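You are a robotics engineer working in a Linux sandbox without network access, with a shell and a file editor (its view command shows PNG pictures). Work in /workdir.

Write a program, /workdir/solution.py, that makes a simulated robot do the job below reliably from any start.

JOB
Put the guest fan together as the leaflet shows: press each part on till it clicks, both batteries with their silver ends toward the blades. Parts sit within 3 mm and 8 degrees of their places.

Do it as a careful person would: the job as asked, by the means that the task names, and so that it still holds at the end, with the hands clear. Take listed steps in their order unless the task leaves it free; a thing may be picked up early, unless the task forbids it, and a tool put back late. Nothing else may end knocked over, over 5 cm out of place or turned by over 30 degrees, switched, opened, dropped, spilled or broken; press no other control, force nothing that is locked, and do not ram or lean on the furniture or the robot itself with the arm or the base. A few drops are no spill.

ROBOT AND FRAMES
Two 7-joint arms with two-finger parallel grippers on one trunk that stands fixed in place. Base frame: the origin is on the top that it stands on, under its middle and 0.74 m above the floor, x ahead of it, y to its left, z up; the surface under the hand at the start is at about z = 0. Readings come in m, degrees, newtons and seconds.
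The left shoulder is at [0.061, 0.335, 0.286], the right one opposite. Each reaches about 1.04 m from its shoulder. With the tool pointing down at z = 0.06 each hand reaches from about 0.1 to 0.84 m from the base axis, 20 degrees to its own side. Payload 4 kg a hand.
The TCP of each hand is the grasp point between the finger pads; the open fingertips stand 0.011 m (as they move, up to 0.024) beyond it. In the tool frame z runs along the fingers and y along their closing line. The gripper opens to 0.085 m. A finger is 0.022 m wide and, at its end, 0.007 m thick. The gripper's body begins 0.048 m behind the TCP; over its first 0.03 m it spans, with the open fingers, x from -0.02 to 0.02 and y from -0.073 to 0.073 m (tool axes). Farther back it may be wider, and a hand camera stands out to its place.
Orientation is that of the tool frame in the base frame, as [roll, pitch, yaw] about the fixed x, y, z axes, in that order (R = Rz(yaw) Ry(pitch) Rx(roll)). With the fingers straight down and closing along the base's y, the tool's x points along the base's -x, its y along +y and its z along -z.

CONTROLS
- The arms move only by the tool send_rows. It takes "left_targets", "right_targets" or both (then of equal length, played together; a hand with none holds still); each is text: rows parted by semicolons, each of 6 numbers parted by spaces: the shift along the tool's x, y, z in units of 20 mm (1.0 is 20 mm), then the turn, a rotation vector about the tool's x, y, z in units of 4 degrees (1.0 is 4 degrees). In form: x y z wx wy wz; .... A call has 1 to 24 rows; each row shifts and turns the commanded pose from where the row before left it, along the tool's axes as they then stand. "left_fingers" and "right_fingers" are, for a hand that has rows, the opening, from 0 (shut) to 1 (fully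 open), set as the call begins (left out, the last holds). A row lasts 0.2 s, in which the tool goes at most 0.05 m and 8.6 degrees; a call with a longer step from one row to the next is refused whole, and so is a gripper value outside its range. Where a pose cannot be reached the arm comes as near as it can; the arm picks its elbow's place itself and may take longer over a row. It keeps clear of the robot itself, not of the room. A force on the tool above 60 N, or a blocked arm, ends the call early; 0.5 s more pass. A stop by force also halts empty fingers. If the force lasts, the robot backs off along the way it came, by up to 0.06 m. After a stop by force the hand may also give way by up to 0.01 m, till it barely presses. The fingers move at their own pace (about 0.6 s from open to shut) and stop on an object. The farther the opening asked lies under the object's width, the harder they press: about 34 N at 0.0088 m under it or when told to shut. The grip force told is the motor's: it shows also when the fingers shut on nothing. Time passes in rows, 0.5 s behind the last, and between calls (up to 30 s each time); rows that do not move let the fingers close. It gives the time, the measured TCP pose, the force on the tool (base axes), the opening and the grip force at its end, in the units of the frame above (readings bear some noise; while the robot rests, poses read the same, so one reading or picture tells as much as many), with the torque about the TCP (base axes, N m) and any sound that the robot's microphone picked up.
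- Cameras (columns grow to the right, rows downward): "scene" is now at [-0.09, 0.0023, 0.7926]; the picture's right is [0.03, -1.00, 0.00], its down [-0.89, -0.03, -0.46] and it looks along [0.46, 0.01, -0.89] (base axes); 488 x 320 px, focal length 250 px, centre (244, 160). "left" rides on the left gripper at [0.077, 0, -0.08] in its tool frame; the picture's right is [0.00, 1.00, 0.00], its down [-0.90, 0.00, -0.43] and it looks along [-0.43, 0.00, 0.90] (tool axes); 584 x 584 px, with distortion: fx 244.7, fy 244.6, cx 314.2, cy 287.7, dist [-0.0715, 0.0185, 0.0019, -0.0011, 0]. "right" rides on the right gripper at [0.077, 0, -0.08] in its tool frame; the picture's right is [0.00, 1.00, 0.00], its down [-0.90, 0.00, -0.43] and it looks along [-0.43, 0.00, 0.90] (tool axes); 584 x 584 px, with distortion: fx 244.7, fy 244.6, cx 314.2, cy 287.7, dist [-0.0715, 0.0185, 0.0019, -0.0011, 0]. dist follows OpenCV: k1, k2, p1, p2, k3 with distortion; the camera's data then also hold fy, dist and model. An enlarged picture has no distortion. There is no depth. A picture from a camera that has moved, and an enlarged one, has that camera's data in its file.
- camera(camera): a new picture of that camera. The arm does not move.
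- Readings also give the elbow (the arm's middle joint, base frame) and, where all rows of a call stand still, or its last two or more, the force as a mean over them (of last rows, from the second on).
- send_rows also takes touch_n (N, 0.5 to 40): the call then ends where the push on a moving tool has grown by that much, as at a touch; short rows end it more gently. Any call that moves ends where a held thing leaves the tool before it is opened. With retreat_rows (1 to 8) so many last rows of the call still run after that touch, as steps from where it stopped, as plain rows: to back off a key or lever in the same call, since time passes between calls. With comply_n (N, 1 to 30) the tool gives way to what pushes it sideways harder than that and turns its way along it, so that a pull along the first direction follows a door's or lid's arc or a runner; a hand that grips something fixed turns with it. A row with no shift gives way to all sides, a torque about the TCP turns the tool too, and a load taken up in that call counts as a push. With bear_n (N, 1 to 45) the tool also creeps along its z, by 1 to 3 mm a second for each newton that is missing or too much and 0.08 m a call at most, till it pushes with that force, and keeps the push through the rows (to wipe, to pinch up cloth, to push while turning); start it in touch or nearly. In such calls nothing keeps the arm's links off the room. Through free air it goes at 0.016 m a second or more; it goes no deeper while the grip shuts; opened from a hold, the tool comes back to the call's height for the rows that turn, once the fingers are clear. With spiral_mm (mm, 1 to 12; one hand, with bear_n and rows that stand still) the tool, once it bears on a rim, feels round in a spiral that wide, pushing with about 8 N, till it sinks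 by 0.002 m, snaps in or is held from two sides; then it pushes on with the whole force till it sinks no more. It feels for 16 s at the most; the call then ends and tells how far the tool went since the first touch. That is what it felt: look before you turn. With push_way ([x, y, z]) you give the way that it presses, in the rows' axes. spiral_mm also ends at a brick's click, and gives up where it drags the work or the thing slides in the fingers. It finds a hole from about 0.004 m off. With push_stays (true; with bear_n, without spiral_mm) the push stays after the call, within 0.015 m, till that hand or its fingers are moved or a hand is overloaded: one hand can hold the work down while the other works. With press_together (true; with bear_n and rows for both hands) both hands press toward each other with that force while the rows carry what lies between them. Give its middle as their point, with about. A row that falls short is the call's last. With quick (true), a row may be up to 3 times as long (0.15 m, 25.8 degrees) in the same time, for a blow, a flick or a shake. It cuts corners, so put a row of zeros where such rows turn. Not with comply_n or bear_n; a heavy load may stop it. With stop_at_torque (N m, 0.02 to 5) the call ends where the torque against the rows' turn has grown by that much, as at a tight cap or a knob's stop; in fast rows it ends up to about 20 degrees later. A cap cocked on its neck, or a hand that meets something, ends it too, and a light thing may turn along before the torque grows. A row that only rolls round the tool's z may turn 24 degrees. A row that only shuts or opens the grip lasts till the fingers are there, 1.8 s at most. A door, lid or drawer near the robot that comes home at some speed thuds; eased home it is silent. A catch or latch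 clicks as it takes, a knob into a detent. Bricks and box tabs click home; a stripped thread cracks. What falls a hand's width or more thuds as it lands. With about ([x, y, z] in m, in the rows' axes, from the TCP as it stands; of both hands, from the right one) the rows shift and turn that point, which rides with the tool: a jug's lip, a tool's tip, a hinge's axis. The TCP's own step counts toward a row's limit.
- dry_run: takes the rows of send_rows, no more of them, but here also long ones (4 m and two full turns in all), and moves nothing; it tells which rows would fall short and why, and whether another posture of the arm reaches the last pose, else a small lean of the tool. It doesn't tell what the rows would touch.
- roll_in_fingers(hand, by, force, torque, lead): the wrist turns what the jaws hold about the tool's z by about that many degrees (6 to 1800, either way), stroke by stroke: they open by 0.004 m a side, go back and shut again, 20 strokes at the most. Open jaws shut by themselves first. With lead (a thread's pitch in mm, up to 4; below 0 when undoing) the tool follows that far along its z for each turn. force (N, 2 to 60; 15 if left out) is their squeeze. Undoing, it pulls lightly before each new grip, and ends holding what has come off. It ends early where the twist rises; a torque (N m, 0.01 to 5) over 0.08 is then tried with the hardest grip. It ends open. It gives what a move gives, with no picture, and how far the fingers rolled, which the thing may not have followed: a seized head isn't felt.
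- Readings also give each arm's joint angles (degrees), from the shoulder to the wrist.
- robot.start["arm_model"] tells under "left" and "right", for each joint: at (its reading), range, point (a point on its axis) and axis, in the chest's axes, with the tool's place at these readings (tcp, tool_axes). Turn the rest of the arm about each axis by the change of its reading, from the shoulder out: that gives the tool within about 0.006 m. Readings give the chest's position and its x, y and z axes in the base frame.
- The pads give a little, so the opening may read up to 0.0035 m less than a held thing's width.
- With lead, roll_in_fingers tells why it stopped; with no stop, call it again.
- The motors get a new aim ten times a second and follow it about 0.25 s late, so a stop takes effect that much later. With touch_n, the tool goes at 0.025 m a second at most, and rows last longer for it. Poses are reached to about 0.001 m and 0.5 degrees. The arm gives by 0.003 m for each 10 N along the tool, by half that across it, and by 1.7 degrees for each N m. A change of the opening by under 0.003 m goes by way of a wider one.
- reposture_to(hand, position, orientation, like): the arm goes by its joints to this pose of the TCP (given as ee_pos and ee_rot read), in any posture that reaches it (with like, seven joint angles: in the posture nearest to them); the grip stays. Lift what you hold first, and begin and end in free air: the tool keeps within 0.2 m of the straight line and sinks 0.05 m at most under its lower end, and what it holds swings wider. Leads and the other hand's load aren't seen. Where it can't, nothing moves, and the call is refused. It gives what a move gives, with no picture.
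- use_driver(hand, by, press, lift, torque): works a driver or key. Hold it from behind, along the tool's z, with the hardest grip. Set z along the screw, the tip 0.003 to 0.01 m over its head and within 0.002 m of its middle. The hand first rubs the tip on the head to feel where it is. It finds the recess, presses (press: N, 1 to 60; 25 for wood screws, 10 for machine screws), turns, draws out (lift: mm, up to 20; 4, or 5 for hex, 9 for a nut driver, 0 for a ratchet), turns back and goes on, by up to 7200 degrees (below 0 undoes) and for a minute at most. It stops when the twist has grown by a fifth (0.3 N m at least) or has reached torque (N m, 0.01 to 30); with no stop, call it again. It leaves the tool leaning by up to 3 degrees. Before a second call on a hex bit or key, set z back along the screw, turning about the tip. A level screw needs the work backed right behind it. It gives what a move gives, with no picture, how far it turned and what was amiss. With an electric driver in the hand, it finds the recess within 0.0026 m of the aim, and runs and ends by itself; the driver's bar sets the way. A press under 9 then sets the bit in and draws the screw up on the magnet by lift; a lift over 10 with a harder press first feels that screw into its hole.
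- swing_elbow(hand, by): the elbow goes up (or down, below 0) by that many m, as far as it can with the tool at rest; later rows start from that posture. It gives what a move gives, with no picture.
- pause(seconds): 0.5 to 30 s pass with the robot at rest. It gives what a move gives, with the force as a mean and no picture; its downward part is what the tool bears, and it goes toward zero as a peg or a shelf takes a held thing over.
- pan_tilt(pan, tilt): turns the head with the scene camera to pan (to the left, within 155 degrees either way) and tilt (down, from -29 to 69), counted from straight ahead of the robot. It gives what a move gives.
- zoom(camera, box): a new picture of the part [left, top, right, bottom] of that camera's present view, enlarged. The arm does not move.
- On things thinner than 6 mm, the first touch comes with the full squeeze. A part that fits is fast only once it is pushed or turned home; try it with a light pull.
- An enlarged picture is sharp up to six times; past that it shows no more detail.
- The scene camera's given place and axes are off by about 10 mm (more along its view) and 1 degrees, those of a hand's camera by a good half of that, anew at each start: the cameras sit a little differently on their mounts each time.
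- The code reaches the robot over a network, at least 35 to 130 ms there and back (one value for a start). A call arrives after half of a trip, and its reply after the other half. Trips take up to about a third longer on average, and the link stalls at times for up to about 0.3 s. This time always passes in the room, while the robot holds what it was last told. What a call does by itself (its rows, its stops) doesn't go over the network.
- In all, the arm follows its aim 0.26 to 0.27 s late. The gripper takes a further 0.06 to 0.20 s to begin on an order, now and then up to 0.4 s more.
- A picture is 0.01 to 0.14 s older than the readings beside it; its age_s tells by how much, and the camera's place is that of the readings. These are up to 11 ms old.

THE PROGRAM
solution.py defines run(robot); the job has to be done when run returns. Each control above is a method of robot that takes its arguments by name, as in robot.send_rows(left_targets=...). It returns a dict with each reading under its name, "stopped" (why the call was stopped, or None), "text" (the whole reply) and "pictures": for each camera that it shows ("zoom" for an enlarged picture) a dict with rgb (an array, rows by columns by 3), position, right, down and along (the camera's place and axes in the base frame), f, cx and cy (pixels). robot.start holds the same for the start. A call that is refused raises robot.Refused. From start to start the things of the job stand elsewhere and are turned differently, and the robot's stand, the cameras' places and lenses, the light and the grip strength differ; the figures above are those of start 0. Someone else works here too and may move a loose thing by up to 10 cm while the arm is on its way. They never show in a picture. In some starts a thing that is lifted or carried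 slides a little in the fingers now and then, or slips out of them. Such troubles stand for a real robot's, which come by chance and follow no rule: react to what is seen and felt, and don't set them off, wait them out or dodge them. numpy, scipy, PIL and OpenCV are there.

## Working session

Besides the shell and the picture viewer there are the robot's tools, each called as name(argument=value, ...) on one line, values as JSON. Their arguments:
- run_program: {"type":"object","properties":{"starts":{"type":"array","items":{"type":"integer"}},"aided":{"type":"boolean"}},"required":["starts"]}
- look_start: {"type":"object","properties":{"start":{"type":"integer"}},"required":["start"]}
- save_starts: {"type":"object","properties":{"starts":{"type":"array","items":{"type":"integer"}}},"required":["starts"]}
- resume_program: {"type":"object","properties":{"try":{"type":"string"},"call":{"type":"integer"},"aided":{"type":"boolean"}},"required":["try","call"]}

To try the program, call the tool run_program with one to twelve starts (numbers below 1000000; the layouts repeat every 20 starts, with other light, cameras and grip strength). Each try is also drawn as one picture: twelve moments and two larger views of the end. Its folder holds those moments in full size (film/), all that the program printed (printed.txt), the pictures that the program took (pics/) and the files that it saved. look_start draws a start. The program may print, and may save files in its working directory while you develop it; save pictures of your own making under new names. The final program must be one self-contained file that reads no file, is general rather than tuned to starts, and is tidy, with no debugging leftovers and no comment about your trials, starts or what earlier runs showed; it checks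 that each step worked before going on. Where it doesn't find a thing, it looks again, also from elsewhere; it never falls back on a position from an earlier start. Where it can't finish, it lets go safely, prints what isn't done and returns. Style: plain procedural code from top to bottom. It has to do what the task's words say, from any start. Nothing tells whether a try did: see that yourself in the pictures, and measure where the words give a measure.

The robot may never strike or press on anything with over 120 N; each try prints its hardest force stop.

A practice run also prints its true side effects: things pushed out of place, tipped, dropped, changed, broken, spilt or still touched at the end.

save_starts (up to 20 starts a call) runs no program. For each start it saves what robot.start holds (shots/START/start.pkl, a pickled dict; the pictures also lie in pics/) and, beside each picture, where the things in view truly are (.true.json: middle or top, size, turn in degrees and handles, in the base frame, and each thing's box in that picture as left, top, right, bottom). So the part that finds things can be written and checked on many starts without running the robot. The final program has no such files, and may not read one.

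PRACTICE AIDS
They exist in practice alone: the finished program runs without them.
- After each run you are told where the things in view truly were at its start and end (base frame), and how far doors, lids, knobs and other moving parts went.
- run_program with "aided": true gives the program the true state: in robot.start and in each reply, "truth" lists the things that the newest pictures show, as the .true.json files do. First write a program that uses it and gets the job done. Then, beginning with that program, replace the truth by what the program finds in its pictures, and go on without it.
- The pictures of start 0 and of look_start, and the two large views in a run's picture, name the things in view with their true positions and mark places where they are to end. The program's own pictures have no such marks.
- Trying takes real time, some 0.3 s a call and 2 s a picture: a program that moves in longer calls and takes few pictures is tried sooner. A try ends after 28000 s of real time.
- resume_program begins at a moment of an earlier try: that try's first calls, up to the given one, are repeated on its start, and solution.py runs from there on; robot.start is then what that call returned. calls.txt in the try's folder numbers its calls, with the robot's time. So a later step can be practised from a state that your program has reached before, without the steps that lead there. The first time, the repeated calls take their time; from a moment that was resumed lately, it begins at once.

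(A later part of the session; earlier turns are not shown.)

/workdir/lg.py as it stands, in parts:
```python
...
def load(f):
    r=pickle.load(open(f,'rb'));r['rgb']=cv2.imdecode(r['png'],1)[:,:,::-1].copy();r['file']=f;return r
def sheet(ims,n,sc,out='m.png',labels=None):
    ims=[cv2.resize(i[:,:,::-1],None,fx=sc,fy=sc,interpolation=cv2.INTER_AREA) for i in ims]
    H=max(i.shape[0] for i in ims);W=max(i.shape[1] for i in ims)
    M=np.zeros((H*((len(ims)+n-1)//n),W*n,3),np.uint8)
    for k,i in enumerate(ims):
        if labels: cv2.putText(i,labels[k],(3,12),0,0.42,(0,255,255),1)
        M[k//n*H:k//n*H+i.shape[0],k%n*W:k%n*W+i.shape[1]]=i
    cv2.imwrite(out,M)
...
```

```bash
cd /workdir; cat src/p4.py
```

```text
# ---------------------------------------------------------------- choosing grips

def seat_of(step):
    _, along, height = STEPS[step]
    return chain(state["body"], (np.array([along, 0.0, height]), np.eye(3)))


def obstacles(but=None):
    """Points along the upper edges of all that stands on the table."""
    things = [thing for thing in state["things"] if thing is not but]
    points = [placed(thing["pose"], FOOTPRINTS[thing["kind"]]) for thing in things]
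    body = FOOTPRINTS["body"] + [0, 0, 0.012 * (state["step"] > 3)]
    return np.concatenate(points + [placed(state["body"], body)])


def finger_gap(pose, grip, points):
    """How near the open fingers come to these points."""
    x, y, z = placed(inverse(pose), points).T
    above = fingertip(grip["opening"]) - z
    outer = grip["opening"] / 2 + np.interp(above, [0.002, 0.006, 0.02, 0.07], [0.007, 0.012, 0.014, 0.05])
    return float(np.maximum(np.maximum(abs(x) - FINGER_HALF_WIDTH, abs(y) - outer), -above).min(initial=1.0))


def make_grip(kind, yaw, lean, shift, slack, width=None):
    """A way to hold a part: the tool's pose in the part's frame, and the opening to come down with."""
    part = PARTS[kind]
    width = width or part["width"]
    R = tool_axes(yaw, lean)
    low_corner = FINGER_HALF_WIDTH * abs(R[2, 0]) - shift * R[2, 0]
    tips = max(part["tip"], part["least"] + low_corner) * UP + shift * R[:, 0]
    cost = (lean / 20) ** 2 + (abs(shift) / 0.004) ** 2 * (kind != "switch cap") + (0.014 - slack) / 0.006
    return dict(pose=(tips - fingertip(width) * R[:, 2], R), width=width, opening=width + slack, cost=cost,
                name=(kind, yaw, lean, shift, width))


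def grips_for(kind):
    leans = {"cover": (-12, 0, 12, 25, 38), "battery": (-10, 0, 10)}.get(kind, (-15, -8, 0, 8, 15, 22))
    shifts = {"switch cap": (-0.0042, 0.0042, 0.006), "cover": (0,), "battery": (-0.002, 0, 0.002)}.get(kind, (-0.003, 0, 0.003))
    return [make_grip(kind, yaw, lean, shift, slack) for yaw in ((0, 180) if kind == "battery" else (0,))
            for lean in leans for shift in shifts for slack in (0.012, 0.005)]


def spare_grips_for(kind):
    """Grips that do for moving a part to a better place, though not for fitting it."""
    if kind == "battery":
        return [make_grip(kind, yaw, lean, shift, 0.012, width=0.051)
                for yaw in (90, -90) for lean in (-15, 0, 15, 25) for shift in (-0.005, 0, 0.005)]
    if kind == "cover":
        return [make_grip(kind, 0, lean, shift, 0.008) for lean in (-10, 0, 10) for shift in (-0.02, 0.02)]
    return []


def slot_height(grip, spin):
    """How far above its seat the switch cap is when the fingers are about to meet the guard or the cover."""
    edges = np.array([[-0.0087, 0, 0.0222], [-0.011, 0, 0.0254], [0.009, 0, 0.018]])
    pose = chain((np.zeros(3), turn("z", spin)), grip["pose"])
    for height in np.arange(0.005, 0.03, 0.0005):
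        if finger_gap(raised(pose, height), grip, edges) > 0.001:
            break
    return height


def failures(hand, tool):
    """How often this hand has failed in about this pose during the present step."""
    return sum(hand == other and np.linalg.norm(tool[0] - bad[0]) < 0.03 and np.trace(tool[1].T @ bad[1]) > 2.85
               for other, bad in state["failed"])


def easiest_spin(hand, pose, grip, spins, points=None):
    """The cost and the turn with which the hand best holds a part at this pose."""
    choices = []
    for spin in spins:
        tool = chain(spun(pose, spin), grip["pose"])
        cost = max(strain(hand, tool), strain(hand, raised(tool, 0.065)))
        if points is not None and cost < 30:
            cost += min(12.0, (max(0.0, 0.004 - finger_gap(tool, grip, points)) / 0.0016) ** 2)
            cost += 6 * failures(hand, tool)
        choices.append((cost, spin))
    return min(choices)


def easiest_seating(hand, grip, step):
    kind = STEPS[step][0]
    if kind != "switch cap":
        return easiest_spin(hand, seat_of(step), grip, PARTS[kind]["spins"])
    return min((easiest_spin(hand, seat_of(step), grip, [spin])[0] + (slot_height(grip, spin) / 0.008) ** 3, spin)
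               for spin in (0, 180))


def near(points, position, distance):
    return points[np.linalg.norm(points[:, :2] - position[:2], axis=1) < distance]


def best_pick(thing, grips, step=None):
    """The cost, hand, grip and turn for picking a thing up; with a step, for fitting it too."""
    points = near(obstacles(but=thing), thing["pose"][0], 0.075)
    choices = []
    for hand in HANDS:
        for grip in grips:
            cost, spin = easiest_spin(hand, thing["pose"], grip, PARTS[thing["kind"]]["spins"], points)
            if step is not None and cost < 30:
                cost += easiest_seating(hand, grip, step)[0]
            choices.append((cost + grip["cost"] + 0.4 * state["parked"][hand], hand, grip, spin))
    return min(choices, key=lambda choice: choice[0])


def free_spots(kind, close_to, but=None):
    """Places on the bare table or on a tray with room for this part, the nearest and most central first."""
    points = obstacles(but)
    room = np.linalg.norm(FOOTPRINTS[kind][:, :2], axis=1).max() + 0.022
    spots = []
    for x in np.arange(0.16, 0.47, 0.02):
        for y in np.arange(-0.36, 0.37, 0.02):
            spot = np.array([x, y, 0.0])
            inside = [thing for thing in state["things"] if thing["kind"] in ("guard", "rotor") and thing is not but]
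            covered = any(np.linalg.norm((pose[0] - spot)[:2]) < 0.06 for pose in [state["body"]] + [t["pose"] for t in inside])
            by_leaflet = state["leaflet"] is not None and placed(inverse(state["leaflet"]), spot)[0] > -room - 0.03
            if not covered and not by_leaflet and not len(near(points, spot, room)):
                spots.append(spot + floor_at(spot) * UP)
    return sorted(spots, key=lambda spot: np.linalg.norm((spot - close_to)[:2]) + 3 * max(0.0, abs(spot[1]) - 0.16))


def best_stopover(hand, kind, grip, step, close_to):
    """A pose to set the held part down at, from which it is easy to fit."""
    choices = []
    for spot in free_spots(kind, close_to)[:40:8]:
        for spin in range(0, 360, 30):
            pose = (spot, turn("z", spin))
            cost = easiest_spin(hand, pose, grip, [0])[0] + 5 * np.linalg.norm(spot - close_to)
            if len(PARTS[kind]["spins"]) < 3 and cost < 10:
                upright = [g for g in grips_for(kind) if g["cost"] < 0.4]
                cost += best_pick(dict(kind=kind, pose=pose), upright, step)[0]
            choices.append((cost, pose))
    if not choices:
        raise Trouble("there is no room to set the %s down" % kind)
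    return min(choices, key=lambda choice: choice[0])[1]


# ---------------------------------------------------------------- handling parts

def holding(hand):
    held = state["held"]
    return held is not None and reading(hand, "finger_force") > 8 and \
        -0.004 < reading(hand, "gripper_width") - held["grip"]["width"] < 0.003


def tool_for(part_pose):
    """The tool's pose that has the held part at this pose."""
    return chain(part_pose, inverse(state["held"]["in_hand"]))


def held_pose(hand):
    return chain(measured(hand), state["held"]["in_hand"])


def push(hand):
    return reading(hand, "wrist_force")[2]


def pick_up(hand, thing, grip, spin):
    kind = thing["kind"]
    tool = chain(spun(thing["pose"], spin), grip["pose"])
    travel(hand, raised(tool, 0.085), opening=grip["opening"])
    pictures = [look(hand, kind, thing["pose"], 0.025)]
    pose = measure_part(kind, thing["pose"], pictures, 0.028)
    clear = PARTS[kind]["height"] - PARTS[kind]["tip"] + 0.008
    move(hand, [raised(chain(spun(pose, spin), grip["pose"]), clear)], step=0.02)
    pictures.append(look(hand, kind, pose, 0.006))
    thing["pose"] = measure_part(kind, pose, pictures, 0.004)
    pose = spun(thing["pose"], spin)
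    tool = chain(pose, grip["pose"])
    state["failed"].append((hand, tool))
    move(hand, [raised(tool, clear)], step=0.01)
    if follow(hand, [tool], step=0.003, touch_n=4) and measured(hand)[0][2] > tool[0][2] + 0.0015:
        raise Trouble("a finger came down on something beside the %s" % kind)
    settle(hand, tool, within=0.0005, tries=4)
    set_fingers(hand, 0.0)
    found, nominal = chain(inverse(measured(hand)), pose), inverse(grip["pose"])
    lean = np.degrees(Rotation.from_matrix(found[1] @ nominal[1].T).as_rotvec()[1])
    state["held"] = dict(kind=kind, hand=hand, grip=grip, came_from=pose, in_hand=(found[0] * [1, 0, 1], turn("y", lean) @ nominal[1]))
    state["things"] = [other for other in state["things"] if other is not thing]
    if not holding(hand):
        raise Trouble("the fingers did not get hold of the %s" % kind)
    state["failed"].pop()
    move(hand, [raised(state["aim"][hand], CARRY_HEIGHT - pose[0][2])], step=0.012)
    check_held(hand)


def carry(hand, part_pose):
    """Bring the held part over this pose."""
    lift_to(hand, measured(hand)[0][2] + CARRY_HEIGHT - held_pose(hand)[0][2] - 0.002)
    travel(hand, tool_for(raised(part_pose, CARRY_HEIGHT - part_pose[0][2])))
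    if not holding(hand):
        raise Trouble("the %s is no longer held" % state["held"]["kind"])


def let_go(hand):
    """Take the load off the fingers, open them a little and draw them up."""
    if push(hand) > 3:
        follow(hand, [raised(state["aim"][hand], min(0.008, (push(hand) - 2) / 3000))])
    set_fingers(hand, state["held"]["grip"]["width"] + 0.008)
    state["held"] = None
    move(hand, [raised(state["aim"][hand], 0.025)], step=0.008)
    lift_to(hand, 0.11)


def set_down(hand, pose):
    """Stand the held part on the table or on a tray. Returns whether the place was free."""
    kind = state["held"]["kind"]
    carry(hand, pose)
    follow(hand, [tool_for(raised(pose, 0.012))], step=0.005, touch_n=3) or \
        follow(hand, [tool_for(raised(pose, -0.007))], step=0.0015, touch_n=3)
    landed = held_pose(hand)
    if landed[0][2] > pose[0][2] + 0.0065:
        return False
    let_go(hand)
    state["things"].append(dict(kind=kind, pose=(np.r_[landed[0][:2], floor_at(landed[0])], turn("z", heading(landed[1][:, 0])))))
    return True


def line_up(hand, step, spin, height):
    """Bring the held part just over its seat, looking at the fan and at the part on the way."""
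    kind = STEPS[step][0]
    carry(hand, spun(seat_of(step), spin))
    before = seat_of(step)[0]
    measure_body(hand, step, 0.025)
    if np.linalg.norm(seat_of(step)[0] - before) > 0.01:
        cost, spin = easiest_seating(hand, state["held"]["grip"], step)
        if cost > 12:
            raise Trouble("the fan now lies where this hand cannot fit the %s" % kind)
        carry(hand, spun(seat_of(step), spin))
        measure_body(hand, step, 0.01)
    check_held(hand)
    move(hand, [tool_for(raised(spun(seat_of(step), spin), CARRY_HEIGHT - STEPS[step][2]))], step=0.01)
    move(hand, [tool_for(raised(spun(seat_of(step), spin), height))], step=0.005, touch_n=5)
    before = seat_of(step)[0]
    measure_body(hand, step, 0.004)
    if np.linalg.norm(seat_of(step)[0] - before) > 0.004:
        raise Trouble("the fan has moved")
    check_held(hand)
    seat = spun(seat_of(step), spin)
    move(hand, [tool_for(raised(seat, height))], step=0.005)
    settle(hand, tool_for(raised(seat, height)))
    return seat


def press(hand, above_seat):
    """Push down till it clicks. above_seat() tells how far the part still has to go. Returns whether it clicked."""
    state["heard"] = []
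    follow(hand, [raised(state["aim"][hand], -above_seat() - 0.001)], step=0.001, touch_n=9)
    for _ in range(30):
        if clicked() and push(hand) > 6 or push(hand) > (28 if above_seat() < 0.008 else 14) or above_seat() < -0.005:
            break
        follow(hand, [raised(state["aim"][hand], -0.001)], rest=1)
    if not clicked() or abs(above_seat()) > 0.0016: note("press", STEPS[state["step"]][0], clicked(), round(above_seat() * 1e3, 1), reading(hand, "wrist_force"))
    return clicked() and above_seat() < 0.003


def press_on(hand, step):
    """Press the held part home and let go of it."""
    kind, _, seat_height = STEPS[step]
    for _ in range(3):
        spin = easiest_seating(hand, state["held"]["grip"], step)[1]
        seat = line_up(hand, step, spin, PARTS[kind]["entry"] + 0.005 - seat_height)
        if press(hand, lambda: held_pose(hand)[0][2] - seat[0][2]):
            let_go(hand)
            return
        move(hand, [raised(state["aim"][hand], 0.025)], step=0.005)
    raise Trouble("the %s does not click" % kind)


def set_on_stem(hand, step):
    """The fingers do not fit between guard and cover, so the switch cap is first set loosely on its stem."""
    grip = state["held"]["grip"]
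    spin = easiest_seating(hand, grip, step)[1]
    seat = line_up(hand, step, spin, slot_height(grip, spin) + 0.007)
    lowest = tool_for(raised(seat, slot_height(grip, wrap(heading(seat[1][:, 0]) - heading(state["body"][1][:, 0])))))
    follow(hand, [lowest], step=0.001, touch_n=2.5)
    lowest = raised(lowest, max(0.0, measured(hand)[0][2] - lowest[0][2]))
    if settle(hand, lowest, within=0.00035, tries=14) > 0.001:
        raise Trouble("the switch cap does not come over its stem")
    let_go(hand)


def best_poke(step):
    """The cost, the hand and its pose relative to the seat for pressing the switch cap with a corner of the shut fingers."""
    choices = []
    for yaw, lean, along in ((180, 36, -0.0007), (180, 30, -0.0018), (0, -33, -0.0012), (0, 51, -0.0004)):
        for roll in (-15, 0, 15):
            R = turn("x", roll) @ tool_axes(yaw, lean)
            corner = R @ [-np.sign(lean) * FINGER_HALF_WIDTH, 0, fingertip(0.0)]
            touch = (np.array([along, 0, PARTS["switch cap"]["height"]]) - corner, R)
            tool = chain(seat_of(step), touch)
            for hand in HANDS:
                cost = max(strain(hand, tool), strain(hand, raised(tool, 0.07))) + 0.4 * state["parked"][hand]
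                choices.append((cost + abs(roll) / 8 + (lean < 0) + 200 * abs(along) + 6 * failures(hand, tool), hand, touch))
    return min(choices, key=lambda choice: choice[0])


def poke_home(step):
    """Press the switch cap home where it stands on its stem."""
    cost, hand, touch = best_poke(step)
    note("poke", round(cost, 1), hand, touch[1][:, 2].round(2))
    state["failed"].append((hand, chain(seat_of(step), touch)))
    travel(hand, raised(chain(seat_of(step), touch), 0.07), opening=0.0)
    for shift in (0.0, 0.0008, -0.0008):
        before = seat_of(step)[0]
        measure_body(hand, step, 0.025)
        if np.linalg.norm(seat_of(step)[0] - before) > 0.01:
            state["failed"].pop()
            raise Trouble("the fan has moved")
        move(hand, [raised(chain(seat_of(step), touch), 0.07)], step=0.01)
        move(hand, [raised(chain(seat_of(step), touch), 0.016)], step=0.005, touch_n=5)
        measure_body(hand, step, 0.004)
        tool = chain(seat_of(step), (touch[0] + [shift, 0, 0], touch[1]))
        move(hand, [raised(tool, 0.012)], step=0.005)
        settle(hand, raised(tool, 0.012))
        home = press(hand, lambda: measured(hand)[0][2] - tool[0][2])
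        move(hand, [raised(state["aim"][hand], 0.025)], step=0.008)
        move(hand, [raised(tool, 0.07)], step=0.02)
        if home:
            return
    raise Trouble("the switch cap does not click")


def fit_part(step):
    """One try at a step of the leaflet. Returns whether it is done; if not, the part was moved to a better place."""
    kind = STEPS[step][0]
    if not any(thing["kind"] == kind for thing in state["things"]):
        survey()
    candidates = [thing for thing in state["things"] if thing["kind"] == kind]
    if not candidates:
        raise Trouble("the %s is nowhere to be seen" % kind)
    if kind == "switch cap" and any(np.linalg.norm((thing["pose"][0] - seat_of(step)[0])[:2]) < 0.009 for thing in candidates):
        poke_home(step)
        return True
    picks = [(best_pick(thing, grips_for(kind), step), thing) for thing in candidates]
    (cost, hand, grip, spin), thing = min(picks, key=lambda pick: pick[0][0])
    if cost > 4: note("plan", kind, round(cost, 1), hand, grip["name"][1:4], spin)
    if cost > 8:
        spare = best_pick(thing, grips_for(kind) + spare_grips_for(kind))
        if spare[0] + 5 < cost:
            _, hand, grip, spin = spare
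            note("relay", round(spare[0], 1), hand, grip["name"][1:], spin)
            pick_up(hand, thing, grip, spin)
            if not set_down(hand, best_stopover(hand, kind, grip, step, thing["pose"][0])):
                raise Trouble("the place for the %s is not free" % kind)
            return False
    pick_up(hand, thing, grip, spin)
    if kind == "switch cap":
        set_on_stem(hand, step)
        poke_home(step)
    else:
        press_on(hand, step)
    return True


def make_safe():
    """Set down what is held, open the hands and take them up."""
    held = state["held"]
    if held and holding(held["hand"]):
        hand, kind = held["hand"], held["kind"]
        spots = free_spots(kind, held["came_from"][0])
        for pose in [held["came_from"]] + [(spot, held["came_from"][1]) for spot in spots[:30:10]]:
            if set_down(hand, pose):
                break
    if state["held"]:
        let_go(state["held"]["hand"])
    for hand in HANDS:
        if state["aim"][hand][0][2] < 0.08:
            follow(hand, [raised(state["aim"][hand], 0.012)], step=0.005)
            set_fingers(hand, reading(hand, "gripper_width") + 0.012 * (reading(hand, "gripper_width") > 0.005))
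        park(hand)


def run(robot):
    state.update(robot=robot, reading=robot.start, heard=[], parked=dict.fromkeys(HANDS, False), leaflet=None,
                 body=None, things=[], held=None, failed=[], step=0, mounts={})
    state["aim"] = {hand: measured(hand) for hand in HANDS}
    surveyed, tries = False, 0
    while state["step"] < len(STEPS) and tries < 8:
        tries += 1
        try:
            if not surveyed:
                make_safe()
                survey()
                surveyed = True
            for hand in HANDS:
                if hand not in state["mounts"]:
                    calibrate(hand)
            if fit_part(state["step"]):
                state.update(step=state["step"] + 1, failed=[])
                tries = 0
        except (Trouble, robot.Refused) as trouble:
            print("Trying again:", trouble)
            surveyed = False
    for _ in range(3):
        try:
            make_safe()
            break
        except (Trouble, robot.Refused) as trouble:
            print("While taking the hands away:", trouble)
    missing = [kind for kind, _, _ in STEPS[state["step"]:]]
    print("Not fitted: " + ", ".join(missing) if missing else "The fan is put together.")
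```

```bash
cd /workdir; cat src/aid.py src/dev.py lg.py
```

```text
def ring(r, z, n=60):
    return np.array([r * towards(a) + z * UP for a in np.arange(n) * 360 / n])
def box(x0, x1, hy, z):
    xs = np.arange(x0, x1, 0.002); ys = np.arange(-hy, hy, 0.002)
    return np.array([[x, y, z] for x in xs for y in (-hy, hy)] + [[x, y, z] for x in (x0, x1) for y in ys])
FOOTPRINTS = {"motor": ring(.012, .018), "rotor": ring(.044, .008, 120), "rotor cap": ring(.0105, .011), "guard": ring(.056, .016, 160),
              "battery": box(-.025, .025, .007, .012), "cover": box(-.062, .062, .0145, .018), "switch cap": ring(.007, .012),
              "body": np.r_[ring(.052, .026, 160), box(.052, .197, .0145, .018)],
              "tray": np.r_[box(-.14, .14, .12, .012), box(-.135, .135, .115, .012)]}
NAMES = {"fan motor": "motor", "five-blade rotor": "rotor", "rotor cap": "rotor cap", "fan guard": "guard", "blue battery": "battery",
         "battery cover": "cover", "switch cap": "switch cap", "fan body": "body", "fan head tray": "tray", "fan handle tray": "tray",
         "guest fan leaflet": "leaflet"}
FIXED = [[[0.274, 0.043, 0.013], [{'name': 'fan head tray', 'centre': [0.371, 0.295, 0.006], 'yaw': -90.0, 'tilt': 0, 'foot_top_z': [0.0, 0.012]}, {'name': 'guest fan leaflet', 'centre': [0.626, -0.012, 0.133], 'yaw': -91.0, 'tilt': 0, 'foot_top_z': [0.0, 0.265]}, {'name': 'fan handle tray', 'centre': [0.335, -0.306, 0.006], 'yaw': -92.0, 'tilt': 0, 'foot_top_z': [0.0, 0.012]}]], [[0.326, 0.059, 0.013], [{'name': 'fan head tray', 'centre': [0.336, 0.286, 0.006], 'yaw': -75.0, 'tilt': 0, 'foot_top_z': [0.0, 0.012]}, {'name': 'guest fan leaflet', 'centre': [0.645, -0.131, 0.133], 'yaw': -87.0, 'tilt': 0, 'foot_top_z': [0.0, 0.265]}, {'name': 'fan handle tray', 'centre': [0.371, -0.325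, 0.006], 'yaw': -90.0, 'tilt': 0, 'foot_top_z': [0.0, 0.012]}]], [[0.246, -0.062, 0.013], [{'name': 'guest fan leaflet', 'centre': [0.602, -0.03, 0.133], 'yaw': -93.0, 'tilt': 0, 'foot_top_z': [0.0, 0.265]}, {'name': 'fan handle tray', 'centre': [0.312, -0.286, 0.006], 'yaw': -89.0, 'tilt': 0, 'foot_top_z': [0.0, 0.012]}, {'name': 'fan head tray', 'centre': [0.277, 0.286, 0.006], 'yaw': -90.0, 'tilt': 0, 'foot_top_z': [0.0, 0.012]}]], [[0.401, -0.129, 0.013], [{'name': 'guest fan leaflet', 'centre': [0.654, -0.138, 0.133], 'yaw': -90.0, 'tilt': 0, 'foot_top_z': [0.0, 0.265]}, {'name': 'fan head tray', 'centre': [0.347, 0.195, 0.006], 'yaw': -80.0, 'tilt': 0, 'foot_top_z': [0.0, 0.012]}, {'name': 'fan handle tray', 'centre': [0.371, -0.425, 0.006], 'yaw': -90.0, 'tilt': 0, 'foot_top_z': [0.0, 0.012]}]], [[0.44, -0.006, 0.013], [{'name': 'guest fan leaflet', 'centre': [0.653, -0.045, 0.133], 'yaw': -89.0, 'tilt': 0, 'foot_top_z': [0.0, 0.265]}, {'name': 'fan head tray', 'centre': [0.366, 0.278, 0.006], 'yaw': -84.0, 'tilt': 0, 'foot_top_z': [0.0, 0.012]}, {'name': 'fan handle tray', 'centre': [0.346, -0.328, 0.006], 'yaw': -87.0, 'tilt': 0, 'foot_top_z': [0.0, 0.012]}]], [[0.196, 0.05, 0.013], [{'name': 'fan handle tray', 'centre': [0.312, -0.226, 0.006], 'yaw': -91.0, 'tilt': 0, 'foot_top_z': [0.0, 0.012]}, {'name': 'guest fan leaflet', 'centre': [0.597, 0.061, 0.133], 'yaw': -93.0, 'tilt': 0, 'foot_top_z': [0.0, 0.265]}, {'name': 'fan head tray', 'centre': [0.321, 0.345, 0.006], 'yaw': -90.0, 'tilt': 0, 'foot_top_z': [0.0, 0.012]}]], [[0.377, -0.027, 0.013], [{'name': 'guest fan leaflet', 'centre': [0.648, -0.096, 0.133], 'yaw': -90.0, 'tilt': 0, 'foot_top_z': [0.0, 0.265]}, {'name': 'fan head tray', 'centre': [0.358, 0.275, 0.006], 'yaw': -89.0, 'tilt': 0, 'foot_top_z':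 [0.0, 0.012]}, {'name': 'fan handle tray', 'centre': [0.375, -0.333, 0.006], 'yaw': -91.0, 'tilt': 0, 'foot_top_z': [0.0, 0.012]}]], [[0.304, -0.048, 0.013], [{'name': 'guest fan leaflet', 'centre': [0.542, 0.057, 0.133], 'yaw': -91.0, 'tilt': 0, 'foot_top_z': [0.0, 0.265]}, {'name': 'fan head tray', 'centre': [0.272, 0.289, 0.006], 'yaw': -90.0, 'tilt': 0, 'foot_top_z': [0.0, 0.012]}, {'name': 'fan handle tray', 'centre': [0.321, -0.322, 0.006], 'yaw': -94.0, 'tilt': 0, 'foot_top_z': [0.0, 0.012]}]], [[0.347, -0.019, 0.013], [{'name': 'guest fan leaflet', 'centre': [0.644, 0.022, 0.133], 'yaw': -85.0, 'tilt': 0, 'foot_top_z': [0.0, 0.265]}, {'name': 'fan head tray', 'centre': [0.33, 0.289, 0.006], 'yaw': -95.0, 'tilt': 0, 'foot_top_z': [0.0, 0.012]}, {'name': 'fan handle tray', 'centre': [0.34, -0.331, 0.006], 'yaw': -77.0, 'tilt': 0, 'foot_top_z': [0.0, 0.012]}]], [[0.388, 0.141, 0.013], [{'name': 'guest fan leaflet', 'centre': [0.634, 0.129, 0.133], 'yaw': -88.0, 'tilt': 0, 'foot_top_z': [0.0, 0.265]}, {'name': 'fan head tray', 'centre': [0.348, 0.409, 0.006], 'yaw': -92.0, 'tilt': 0, 'foot_top_z': [0.0, 0.012]}, {'name': 'fan handle tray', 'centre': [0.34, -0.186, 0.006], 'yaw': -75.0, 'tilt': 0, 'foot_top_z': [0.0, 0.012]}]], [[0.293, 0.057, 0.013], [{'name': 'fan head tray', 'centre': [0.36, 0.39, 0.006], 'yaw': -86.0, 'tilt': 0, 'foot_top_z': [0.0, 0.012]}, {'name': 'fan handle tray', 'centre': [0.371, -0.225, 0.006], 'yaw': -90.0, 'tilt': 0, 'foot_top_z': [0.0, 0.012]}, {'name': 'guest fan leaflet', 'centre': [0.668, 0.07, 0.133], 'yaw': -89.0, 'tilt': 0, 'foot_top_z': [0.0, 0.265]}]], [[0.329, 0.083, 0.013], [{'name': 'fan head tray', 'centre': [0.371, 0.395, 0.006], 'yaw': -90.0, 'tilt': 0, 'foot_top_z': [0.0, 0.012]}, {'name': 'fan handle tray', 'centre': [0.347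, -0.188, 0.006], 'yaw': -87.0, 'tilt': 0, 'foot_top_z': [0.0, 0.012]}, {'name': 'guest fan leaflet', 'centre': [0.663, 0.171, 0.133], 'yaw': -91.0, 'tilt': 0, 'foot_top_z': [0.0, 0.265]}]], [[0.196, 0.035, 0.013], [{'name': 'guest fan leaflet', 'centre': [0.581, -0.087, 0.133], 'yaw': -89.0, 'tilt': 0, 'foot_top_z': [0.0, 0.265]}, {'name': 'fan handle tray', 'centre': [0.32, -0.318, 0.006], 'yaw': -88.0, 'tilt': 0, 'foot_top_z': [0.0, 0.012]}, {'name': 'fan head tray', 'centre': [0.319, 0.254, 0.006], 'yaw': -91.0, 'tilt': 0, 'foot_top_z': [0.0, 0.012]}]], [[0.29, -0.011, 0.013], [{'name': 'guest fan leaflet', 'centre': [0.606, 0.076, 0.133], 'yaw': -94.0, 'tilt': 0, 'foot_top_z': [0.0, 0.265]}, {'name': 'fan head tray', 'centre': [0.302, 0.314, 0.006], 'yaw': -90.0, 'tilt': 0, 'foot_top_z': [0.0, 0.012]}, {'name': 'fan handle tray', 'centre': [0.31, -0.31, 0.006], 'yaw': -84.0, 'tilt': 0, 'foot_top_z': [0.0, 0.012]}]], [[0.385, -0.004, 0.013], [{'name': 'fan head tray', 'centre': [0.35, 0.28, 0.006], 'yaw': -83.0, 'tilt': 0, 'foot_top_z': [0.0, 0.012]}, {'name': 'guest fan leaflet', 'centre': [0.652, -0.02, 0.133], 'yaw': -94.0, 'tilt': 0, 'foot_top_z': [0.0, 0.265]}, {'name': 'fan handle tray', 'centre': [0.331, -0.342, 0.006], 'yaw': -111.0, 'tilt': 0, 'foot_top_z': [0.0, 0.012]}]], [[0.251, 0.058, 0.013], [{'name': 'guest fan leaflet', 'centre': [0.615, 0.047, 0.133], 'yaw': -91.0, 'tilt': 0, 'foot_top_z': [0.0, 0.265]}, {'name': 'fan head tray', 'centre': [0.318, 0.337, 0.006], 'yaw': -89.0, 'tilt': 0, 'foot_top_z': [0.0, 0.012]}, {'name': 'fan handle tray', 'centre': [0.321, -0.225, 0.006], 'yaw': -90.0, 'tilt': 0, 'foot_top_z': [0.0, 0.012]}]], [[0.334, 0.065, 0.013], [{'name': 'fan head tray', 'centre': [0.338, 0.342, 0.006], 'yaw': -87.0, 'tilt': 0, 'foot_top_z':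 [0.0, 0.012]}, {'name': 'fan handle tray', 'centre': [0.334, -0.237, 0.006], 'yaw': -87.0, 'tilt': 0, 'foot_top_z': [0.0, 0.012]}, {'name': 'guest fan leaflet', 'centre': [0.655, 0.07, 0.133], 'yaw': -85.0, 'tilt': 0, 'foot_top_z': [0.0, 0.265]}]], [[0.324, 0.049, 0.013], [{'name': 'guest fan leaflet', 'centre': [0.59, -0.005, 0.133], 'yaw': -91.0, 'tilt': 0, 'foot_top_z': [0.0, 0.265]}, {'name': 'fan handle tray', 'centre': [0.329, -0.242, 0.006], 'yaw': -90.0, 'tilt': 0, 'foot_top_z': [0.0, 0.012]}, {'name': 'fan head tray', 'centre': [0.325, 0.35, 0.006], 'yaw': -94.0, 'tilt': 0, 'foot_top_z': [0.0, 0.012]}]], [[0.356, 0.031, 0.013], [{'name': 'fan head tray', 'centre': [0.376, 0.298, 0.006], 'yaw': -91.0, 'tilt': 0, 'foot_top_z': [0.0, 0.012]}, {'name': 'guest fan leaflet', 'centre': [0.659, 0.016, 0.133], 'yaw': -91.0, 'tilt': 0, 'foot_top_z': [0.0, 0.265]}, {'name': 'fan handle tray', 'centre': [0.332, -0.288, 0.006], 'yaw': -84.0, 'tilt': 0, 'foot_top_z': [0.0, 0.012]}]], [[0.358, -0.04, 0.013], [{'name': 'fan handle tray', 'centre': [0.377, -0.322, 0.006], 'yaw': -93.0, 'tilt': 0, 'foot_top_z': [0.0, 0.012]}, {'name': 'fan head tray', 'centre': [0.347, 0.242, 0.006], 'yaw': -91.0, 'tilt': 0, 'foot_top_z': [0.0, 0.012]}, {'name': 'guest fan leaflet', 'centre': [0.637, 0.092, 0.133], 'yaw': -90.0, 'tilt': 0, 'foot_top_z': [0.0, 0.265]}]]]
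def true_things(truth):
    out = []
    for t in truth:
        kind = NAMES[t["name"]]; c = np.array(t["centre"], float); u = towards(t["yaw"]); R = turn("z", t["yaw"])
        p = np.r_[c[:2], t["foot_top_z"][0]]
        if kind == "body": p = p - 0.0725 * u
        if kind == "rotor": p = p - 0.003 * u
        if kind in ("tray", "leaflet"): R = turn("z", t["yaw"] + 90)
        if kind == "leaflet": p = p - 0.097 * R[:, 0]
        if kind == "cover" and t["tilt"] > 3: p[2] = c[2] - 0.009
        out.append(dict(kind=kind, pose=(p, R), tilt=t["tilt"]))
    return out
def floor_at(p):
    return TRAY_FLOOR * any(t["kind"] == "tray" and (abs(placed(inverse(t["pose"]), p)[:2]) < TRAY_HALF).all() for t in state["things"])
def survey():
    for h in HANDS: park(h)
    call("pan_tilt", pan=0, tilt=62)
    view = call("camera", camera="scene")["pictures"]["scene"]; log("wide", view)
    seen = {(t["name"], tuple(t["centre"])): t for t in state["truth"]}
    for x0, x1 in ((0.03, 0.31), (0.31, 0.64)):
        for y0, y1 in ((-0.63, -0.21), (-0.21, 0.21), (0.21, 0.63)):
            log("tile", enlarge("scene", view, np.array([[x, y, 0.012] for x in (x0 - .01, x1 + .01) for y in (y0 - .01, y1 + .01)])))
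            seen.update({(t["name"], tuple(t["centre"])): t for t in state["truth"]})
    if "fixed" not in state:
        b = [t["centre"] for t in seen.values() if t["name"] == "fan body"][0]
        state["fixed"] = min(FIXED, key=lambda f: np.linalg.norm(np.subtract(f[0], b)))[1]
    things = true_things([t for t in seen.values() if "tray" not in t["name"] and "leaf" not in t["name"]] + state["fixed"])
    state["body"] = [t["pose"] for t in things if t["kind"] == "body"][0]
    state["leaflet"] = [t["pose"] for t in things if t["kind"] == "leaflet"][0]
    seats = [(STEPS[s][0], seat_of(s)[0]) for s in range(state["step"])]
    state["things"] = [t for t in things if t["kind"] not in ("body", "leaflet") and not any(k == t["kind"] and np.linalg.norm(p - t["pose"][0]) < 0.006 for k, p in seats)]
    if len(LOG) > 8: note("survey", [(t["kind"], (t["pose"][0] * 1e3).round().tolist(), t["tilt"]) for t in state["things"] if t["kind"] == STEPS[state["step"]][0]])
def look(hand, kind, pose, margin):
    F = FOOTPRINTS[kind][::5]
    picture = close_up(hand, placed(pose, np.r_[F * [1, 1, 0], F * [1, 1, 0] * (0.2 if kind in ("guard", "rotor", "motor") else 1) + PARTS[kind]["height"] * UP]), margin)
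    log("part", picture, kind=kind, guess=pose, hand=hand, margin=margin)
    return picture
def measure_part(kind, guess, pictures, reach):
    L = [t for t in true_things(state["truth"]) if t["kind"] == kind and np.linalg.norm(t["pose"][0] - guess[0]) < reach and t["tilt"] < 15]
    if not L: raise Trouble("the %s is not where it was" % kind)
    pose = min(L, key=lambda t: np.linalg.norm(t["pose"][0] - guess[0]))["pose"]
    return pose if len(PARTS[kind]["spins"]) < 3 else (pose[0], guess[1])
def measure_body(hand, step, margin):
    F = FOOTPRINTS["body"]; F = F[F[:, 0] < 0.155] if step < 4 else F[F[:, 0] > 0.03]
    picture = close_up(hand, placed(state["body"], F[::4]), margin)
    log("body", picture, hand=hand, margin=margin)
    L = [t for t in true_things(state["truth"]) if t["kind"] == "body"]
    if not L: raise Trouble("the fan is not where it was")
    if np.linalg.norm(L[0]["pose"][0] - state["body"][0]) > 0.01: note("BODY MOVED", (L[0]["pose"][0] - state["body"][0]).round(3), margin)
    state["body"] = L[0]["pose"]
def check_held(hand):
    held = state["held"]; kind = held["kind"]; pose = held_pose(hand)
    if not holding(hand): raise Trouble("the %s is no longer held" % kind)
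    F = FOOTPRINTS[kind][::5]
    picture = close_up(hand, placed(pose, np.r_[F * [1, 1, 0], F * [1, 1, 0] * (0.2 if kind in ("guard", "rotor", "motor") else 1) + PARTS[kind]["height"] * UP]), 0.006)
    log("held", picture, kind=kind, guess=pose, hand=hand)
    L = [t for t in true_things(state["truth"]) if t["kind"] == kind and np.linalg.norm(t["pose"][0] - pose[0]) < 0.02]
    if L:
        d = pose[1].T @ (L[0]["pose"][0] - pose[0])
        if np.linalg.norm(d) > 0.002 or L[0]["tilt"] > 3:
            note("SLID", kind, (d * 1e3).round(1), L[0]["tilt"])
            if L[0]["tilt"] > 6: raise Trouble("the %s has turned in the fingers" % kind)
            held["in_hand"] = (placed(inverse(measured(hand)), L[0]["pose"][0]) * [1, 0, 1], held["in_hand"][1])


import pickle
LOG = []
def note(*a):
    print("  %.0f" % state["reading"]["t"], *a)
def log(tag, picture, **more):
    rec = {k: v for k, v in picture.items() if k not in ("rgb", "cache")}
    rec.update(png=cv2.imencode(".png", picture["rgb"][:, :, ::-1])[1], tag=tag, t=state["reading"]["t"], step=state["step"],
               truth=state.get("truth"), body=state["body"], **more)
    if state["held"]: rec["held"] = dict(state["held"])
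    with open("log%03d_%s.pkl" % (len(LOG), tag), "wb") as f: pickle.dump(rec, f)
    LOG.append(tag)
_call = call
def call(control, **arguments):
    reply = _call(control, **arguments)
    if "truth" in reply and control in ("camera", "zoom"): state["truth"] = reply["truth"]
    if "left_elbow" in reply:
        for h in HANDS:
            e = reply[h + "_elbow"]
            if (e[2] < 0.3 or abs(e[1]) > 0.6) and not state.get("warned" + h) == state["step"]:
                state["warned" + h] = state["step"]; note("ELBOW", h, e, round(wrist_twist(h, measured(h))))
    for l in reply["text"].splitlines():
        if l.startswith("heard") and "snap" not in l: note(l)
    return reply
import pickle,glob,cv2,sys,numpy as np
def load(f):
    r=pickle.load(open(f,'rb'));r['rgb']=cv2.imdecode(r['png'],1)[:,:,::-1].copy();r['file']=f;return r
def sheet(ims,n,sc,out='m.png',labels=None):
    ims=[cv2.resize(i[:,:,::-1],None,fx=sc,fy=sc,interpolation=cv2.INTER_AREA) for i in ims]
    H=max(i.shape[0] for i in ims);W=max(i.shape[1] for i in ims)
    M=np.zeros((H*((len(ims)+n-1)//n),W*n,3),np.uint8)
    for k,i in enumerate(ims):
        if labels: cv2.putText(i,labels[k],(3,12),0,0.42,(0,255,255),1)
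        M[k//n*H:k//n*H+i.shape[0],k%n*W:k%n*W+i.shape[1]]=i
    cv2.imwrite(out,M)
if __name__=='__main__':
    run,t0,t1,n,sc=sys.argv[1],float(sys.argv[2]),float(sys.argv[3]),int(sys.argv[4]),float(sys.argv[5])
    R=[load(f) for f in sorted(glob.glob('runs/%s/log*.pkl'%run))];R=[r for r in R if t0<=r['t']<=t1 and r['tag']!='tile']
    sheet([r['rgb'] for r in R],n,sc,labels=['%s %.0f'%(r['file'].split('/')[-1][3:-4],r['t']) for r in R])
```

```bash
cd /workdir; ls runs/022_start40 | head -100 | tr '\n' ' '; python - <<'E'
from lg import *
R=[load(f) for f in sorted(glob.glob('runs/022_start40/log*.pkl'))]
for r in R[:3]+R[24:30]: print(r['file'],r['rgb'].shape,[k for k in r if k not in('png','rgb')], r.get('f'))
R=[r for r in R if r['tag'] in('part','held','body')]
print(len(R))
sheet([cv2.resize(r['rgb'],None,fx=240/max(r['rgb'].shape),fy=240/max(r['rgb'].shape),interpolation=cv2.INTER_AREA) for r in R],8,1,labels=['%s %d'%(r['file'].split('/')[-1][3:-4],r['step']) for r in R])
E
```

```text
calls.txt film film.png log000_wide.pkl log001_tile.pkl log002_tile.pkl log003_tile.pkl log004_tile.pkl log005_tile.pkl log006_tile.pkl log007_cal.pkl log008_cal.pkl log009_cal.pkl log010_cal.pkl log011_cal.pkl log012_cal.pkl log013_cal.pkl log014_cal.pkl log015_cal.pkl log016_cal.pkl log017_cal.pkl log018_cal.pkl log019_cal.pkl log020_cal.pkl log021_cal.pkl log022_cal.pkl log023_part.pkl log024_part.pkl log025_held.pkl log026_body.pkl log027_held.pkl log028_body.pkl log029_held.pkl log030_part.pkl log031_part.pkl log032_held.pkl log033_body.pkl log034_held.pkl log035_body.pkl log036_held.pkl log037_part.pkl log038_part.pkl log039_held.pkl log040_body.pkl log041_held.pkl log042_body.pkl log043_held.pkl log044_part.pkl log045_part.pkl log046_held.pkl log047_body.pkl log048_held.pkl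 log049_body.pkl log050_held.pkl log051_part.pkl log052_part.pkl log053_held.pkl log054_body.pkl log055_held.pkl log056_body.pkl log057_held.pkl log058_part.pkl log059_part.pkl log060_wide.pkl log061_tile.pkl log062_tile.pkl log063_tile.pkl log064_tile.pkl log065_tile.pkl log066_tile.pkl log067_part.pkl log068_part.pkl log069_held.pkl log070_body.pkl log071_held.pkl log072_body.pkl log073_held.pkl log074_part.pkl log075_part.pkl log076_held.pkl log077_body.pkl log078_held.pkl log079_body.pkl log080_held.pkl log081_part.pkl log082_part.pkl log083_held.pkl log084_body.pkl log085_held.pkl log086_body.pkl log087_held.pkl log088_body.pkl log089_body.pkl pics printed.txt solution.py runs/022_start40/log000_wide.pkl (320, 488, 3) ['position', 'right', 'down', 'along', 'f', 'cx', 'cy', 'age_s', 'tag', 't', 'step', 'truth', 'body', 'file'] 225.5
runs/022_start40/log001_tile.pkl (320, 488, 3) ['position', 'right', 'down', 'along', 'f', 'cx', 'cy', 'age_s', 'tag', 't', 'step', 'truth', 'body', 'file'] 764.2
runs/022_start40/log002_tile.pkl (320, 488, 3) ['position', 'right', 'down', 'along', 'f', 'cx', 'cy', 'age_s', 'tag', 't', 'step', 'truth', 'body', 'file'] 821.2
runs/022_start40/log024_part.pkl (584, 584, 3) ['position', 'right', 'down', 'along', 'f', 'cx', 'cy', 'age_s', 'tool', 'opening', 'tag', 't', 'step', 'truth', 'body', 'kind', 'guess', 'hand', 'margin', 'file'] 2418.5
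runs/022_start40/log025_held.pkl (584, 584, 3) ['position', 'right', 'down', 'along', 'f', 'cx', 'cy', 'age_s', 'tool', 'opening', 'tag', 't', 'step', 'truth', 'body', 'kind', 'guess', 'hand', 'held', 'file'] 1918.1
runs/022_start40/log026_body.pkl (584, 584, 3) ['position', 'right', 'down', 'along', 'f', 'cx', 'cy', 'age_s', 'tool', 'opening', 'tag', 't', 'step', 'truth', 'body', 'hand', 'margin', 'held', 'file'] 342.9
runs/022_start40/log027_held.pkl (584, 584, 3) ['position', 'right', 'down', 'along', 'f', 'cx', 'cy', 'age_s', 'tool', 'opening', 'tag', 't', 'step', 'truth', 'body', 'kind', 'guess', 'hand', 'held', 'file'] 1918.1
runs/022_start40/log028_body.pkl (584, 584, 3) ['position', 'right', 'down', 'along', 'f', 'cx', 'cy', 'age_s', 'tool', 'opening', 'tag', 't', 'step', 'truth', 'body', 'hand', 'margin', 'held', 'file'] 301.5
runs/022_start40/log029_held.pkl (584, 584, 3) ['position', 'right', 'down', 'along', 'f', 'cx', 'cy', 'age_s', 'tool', 'opening', 'tag', 't', 'step', 'truth', 'body', 'kind', 'guess', 'hand', 'held', 'file'] 1918.1
60
```

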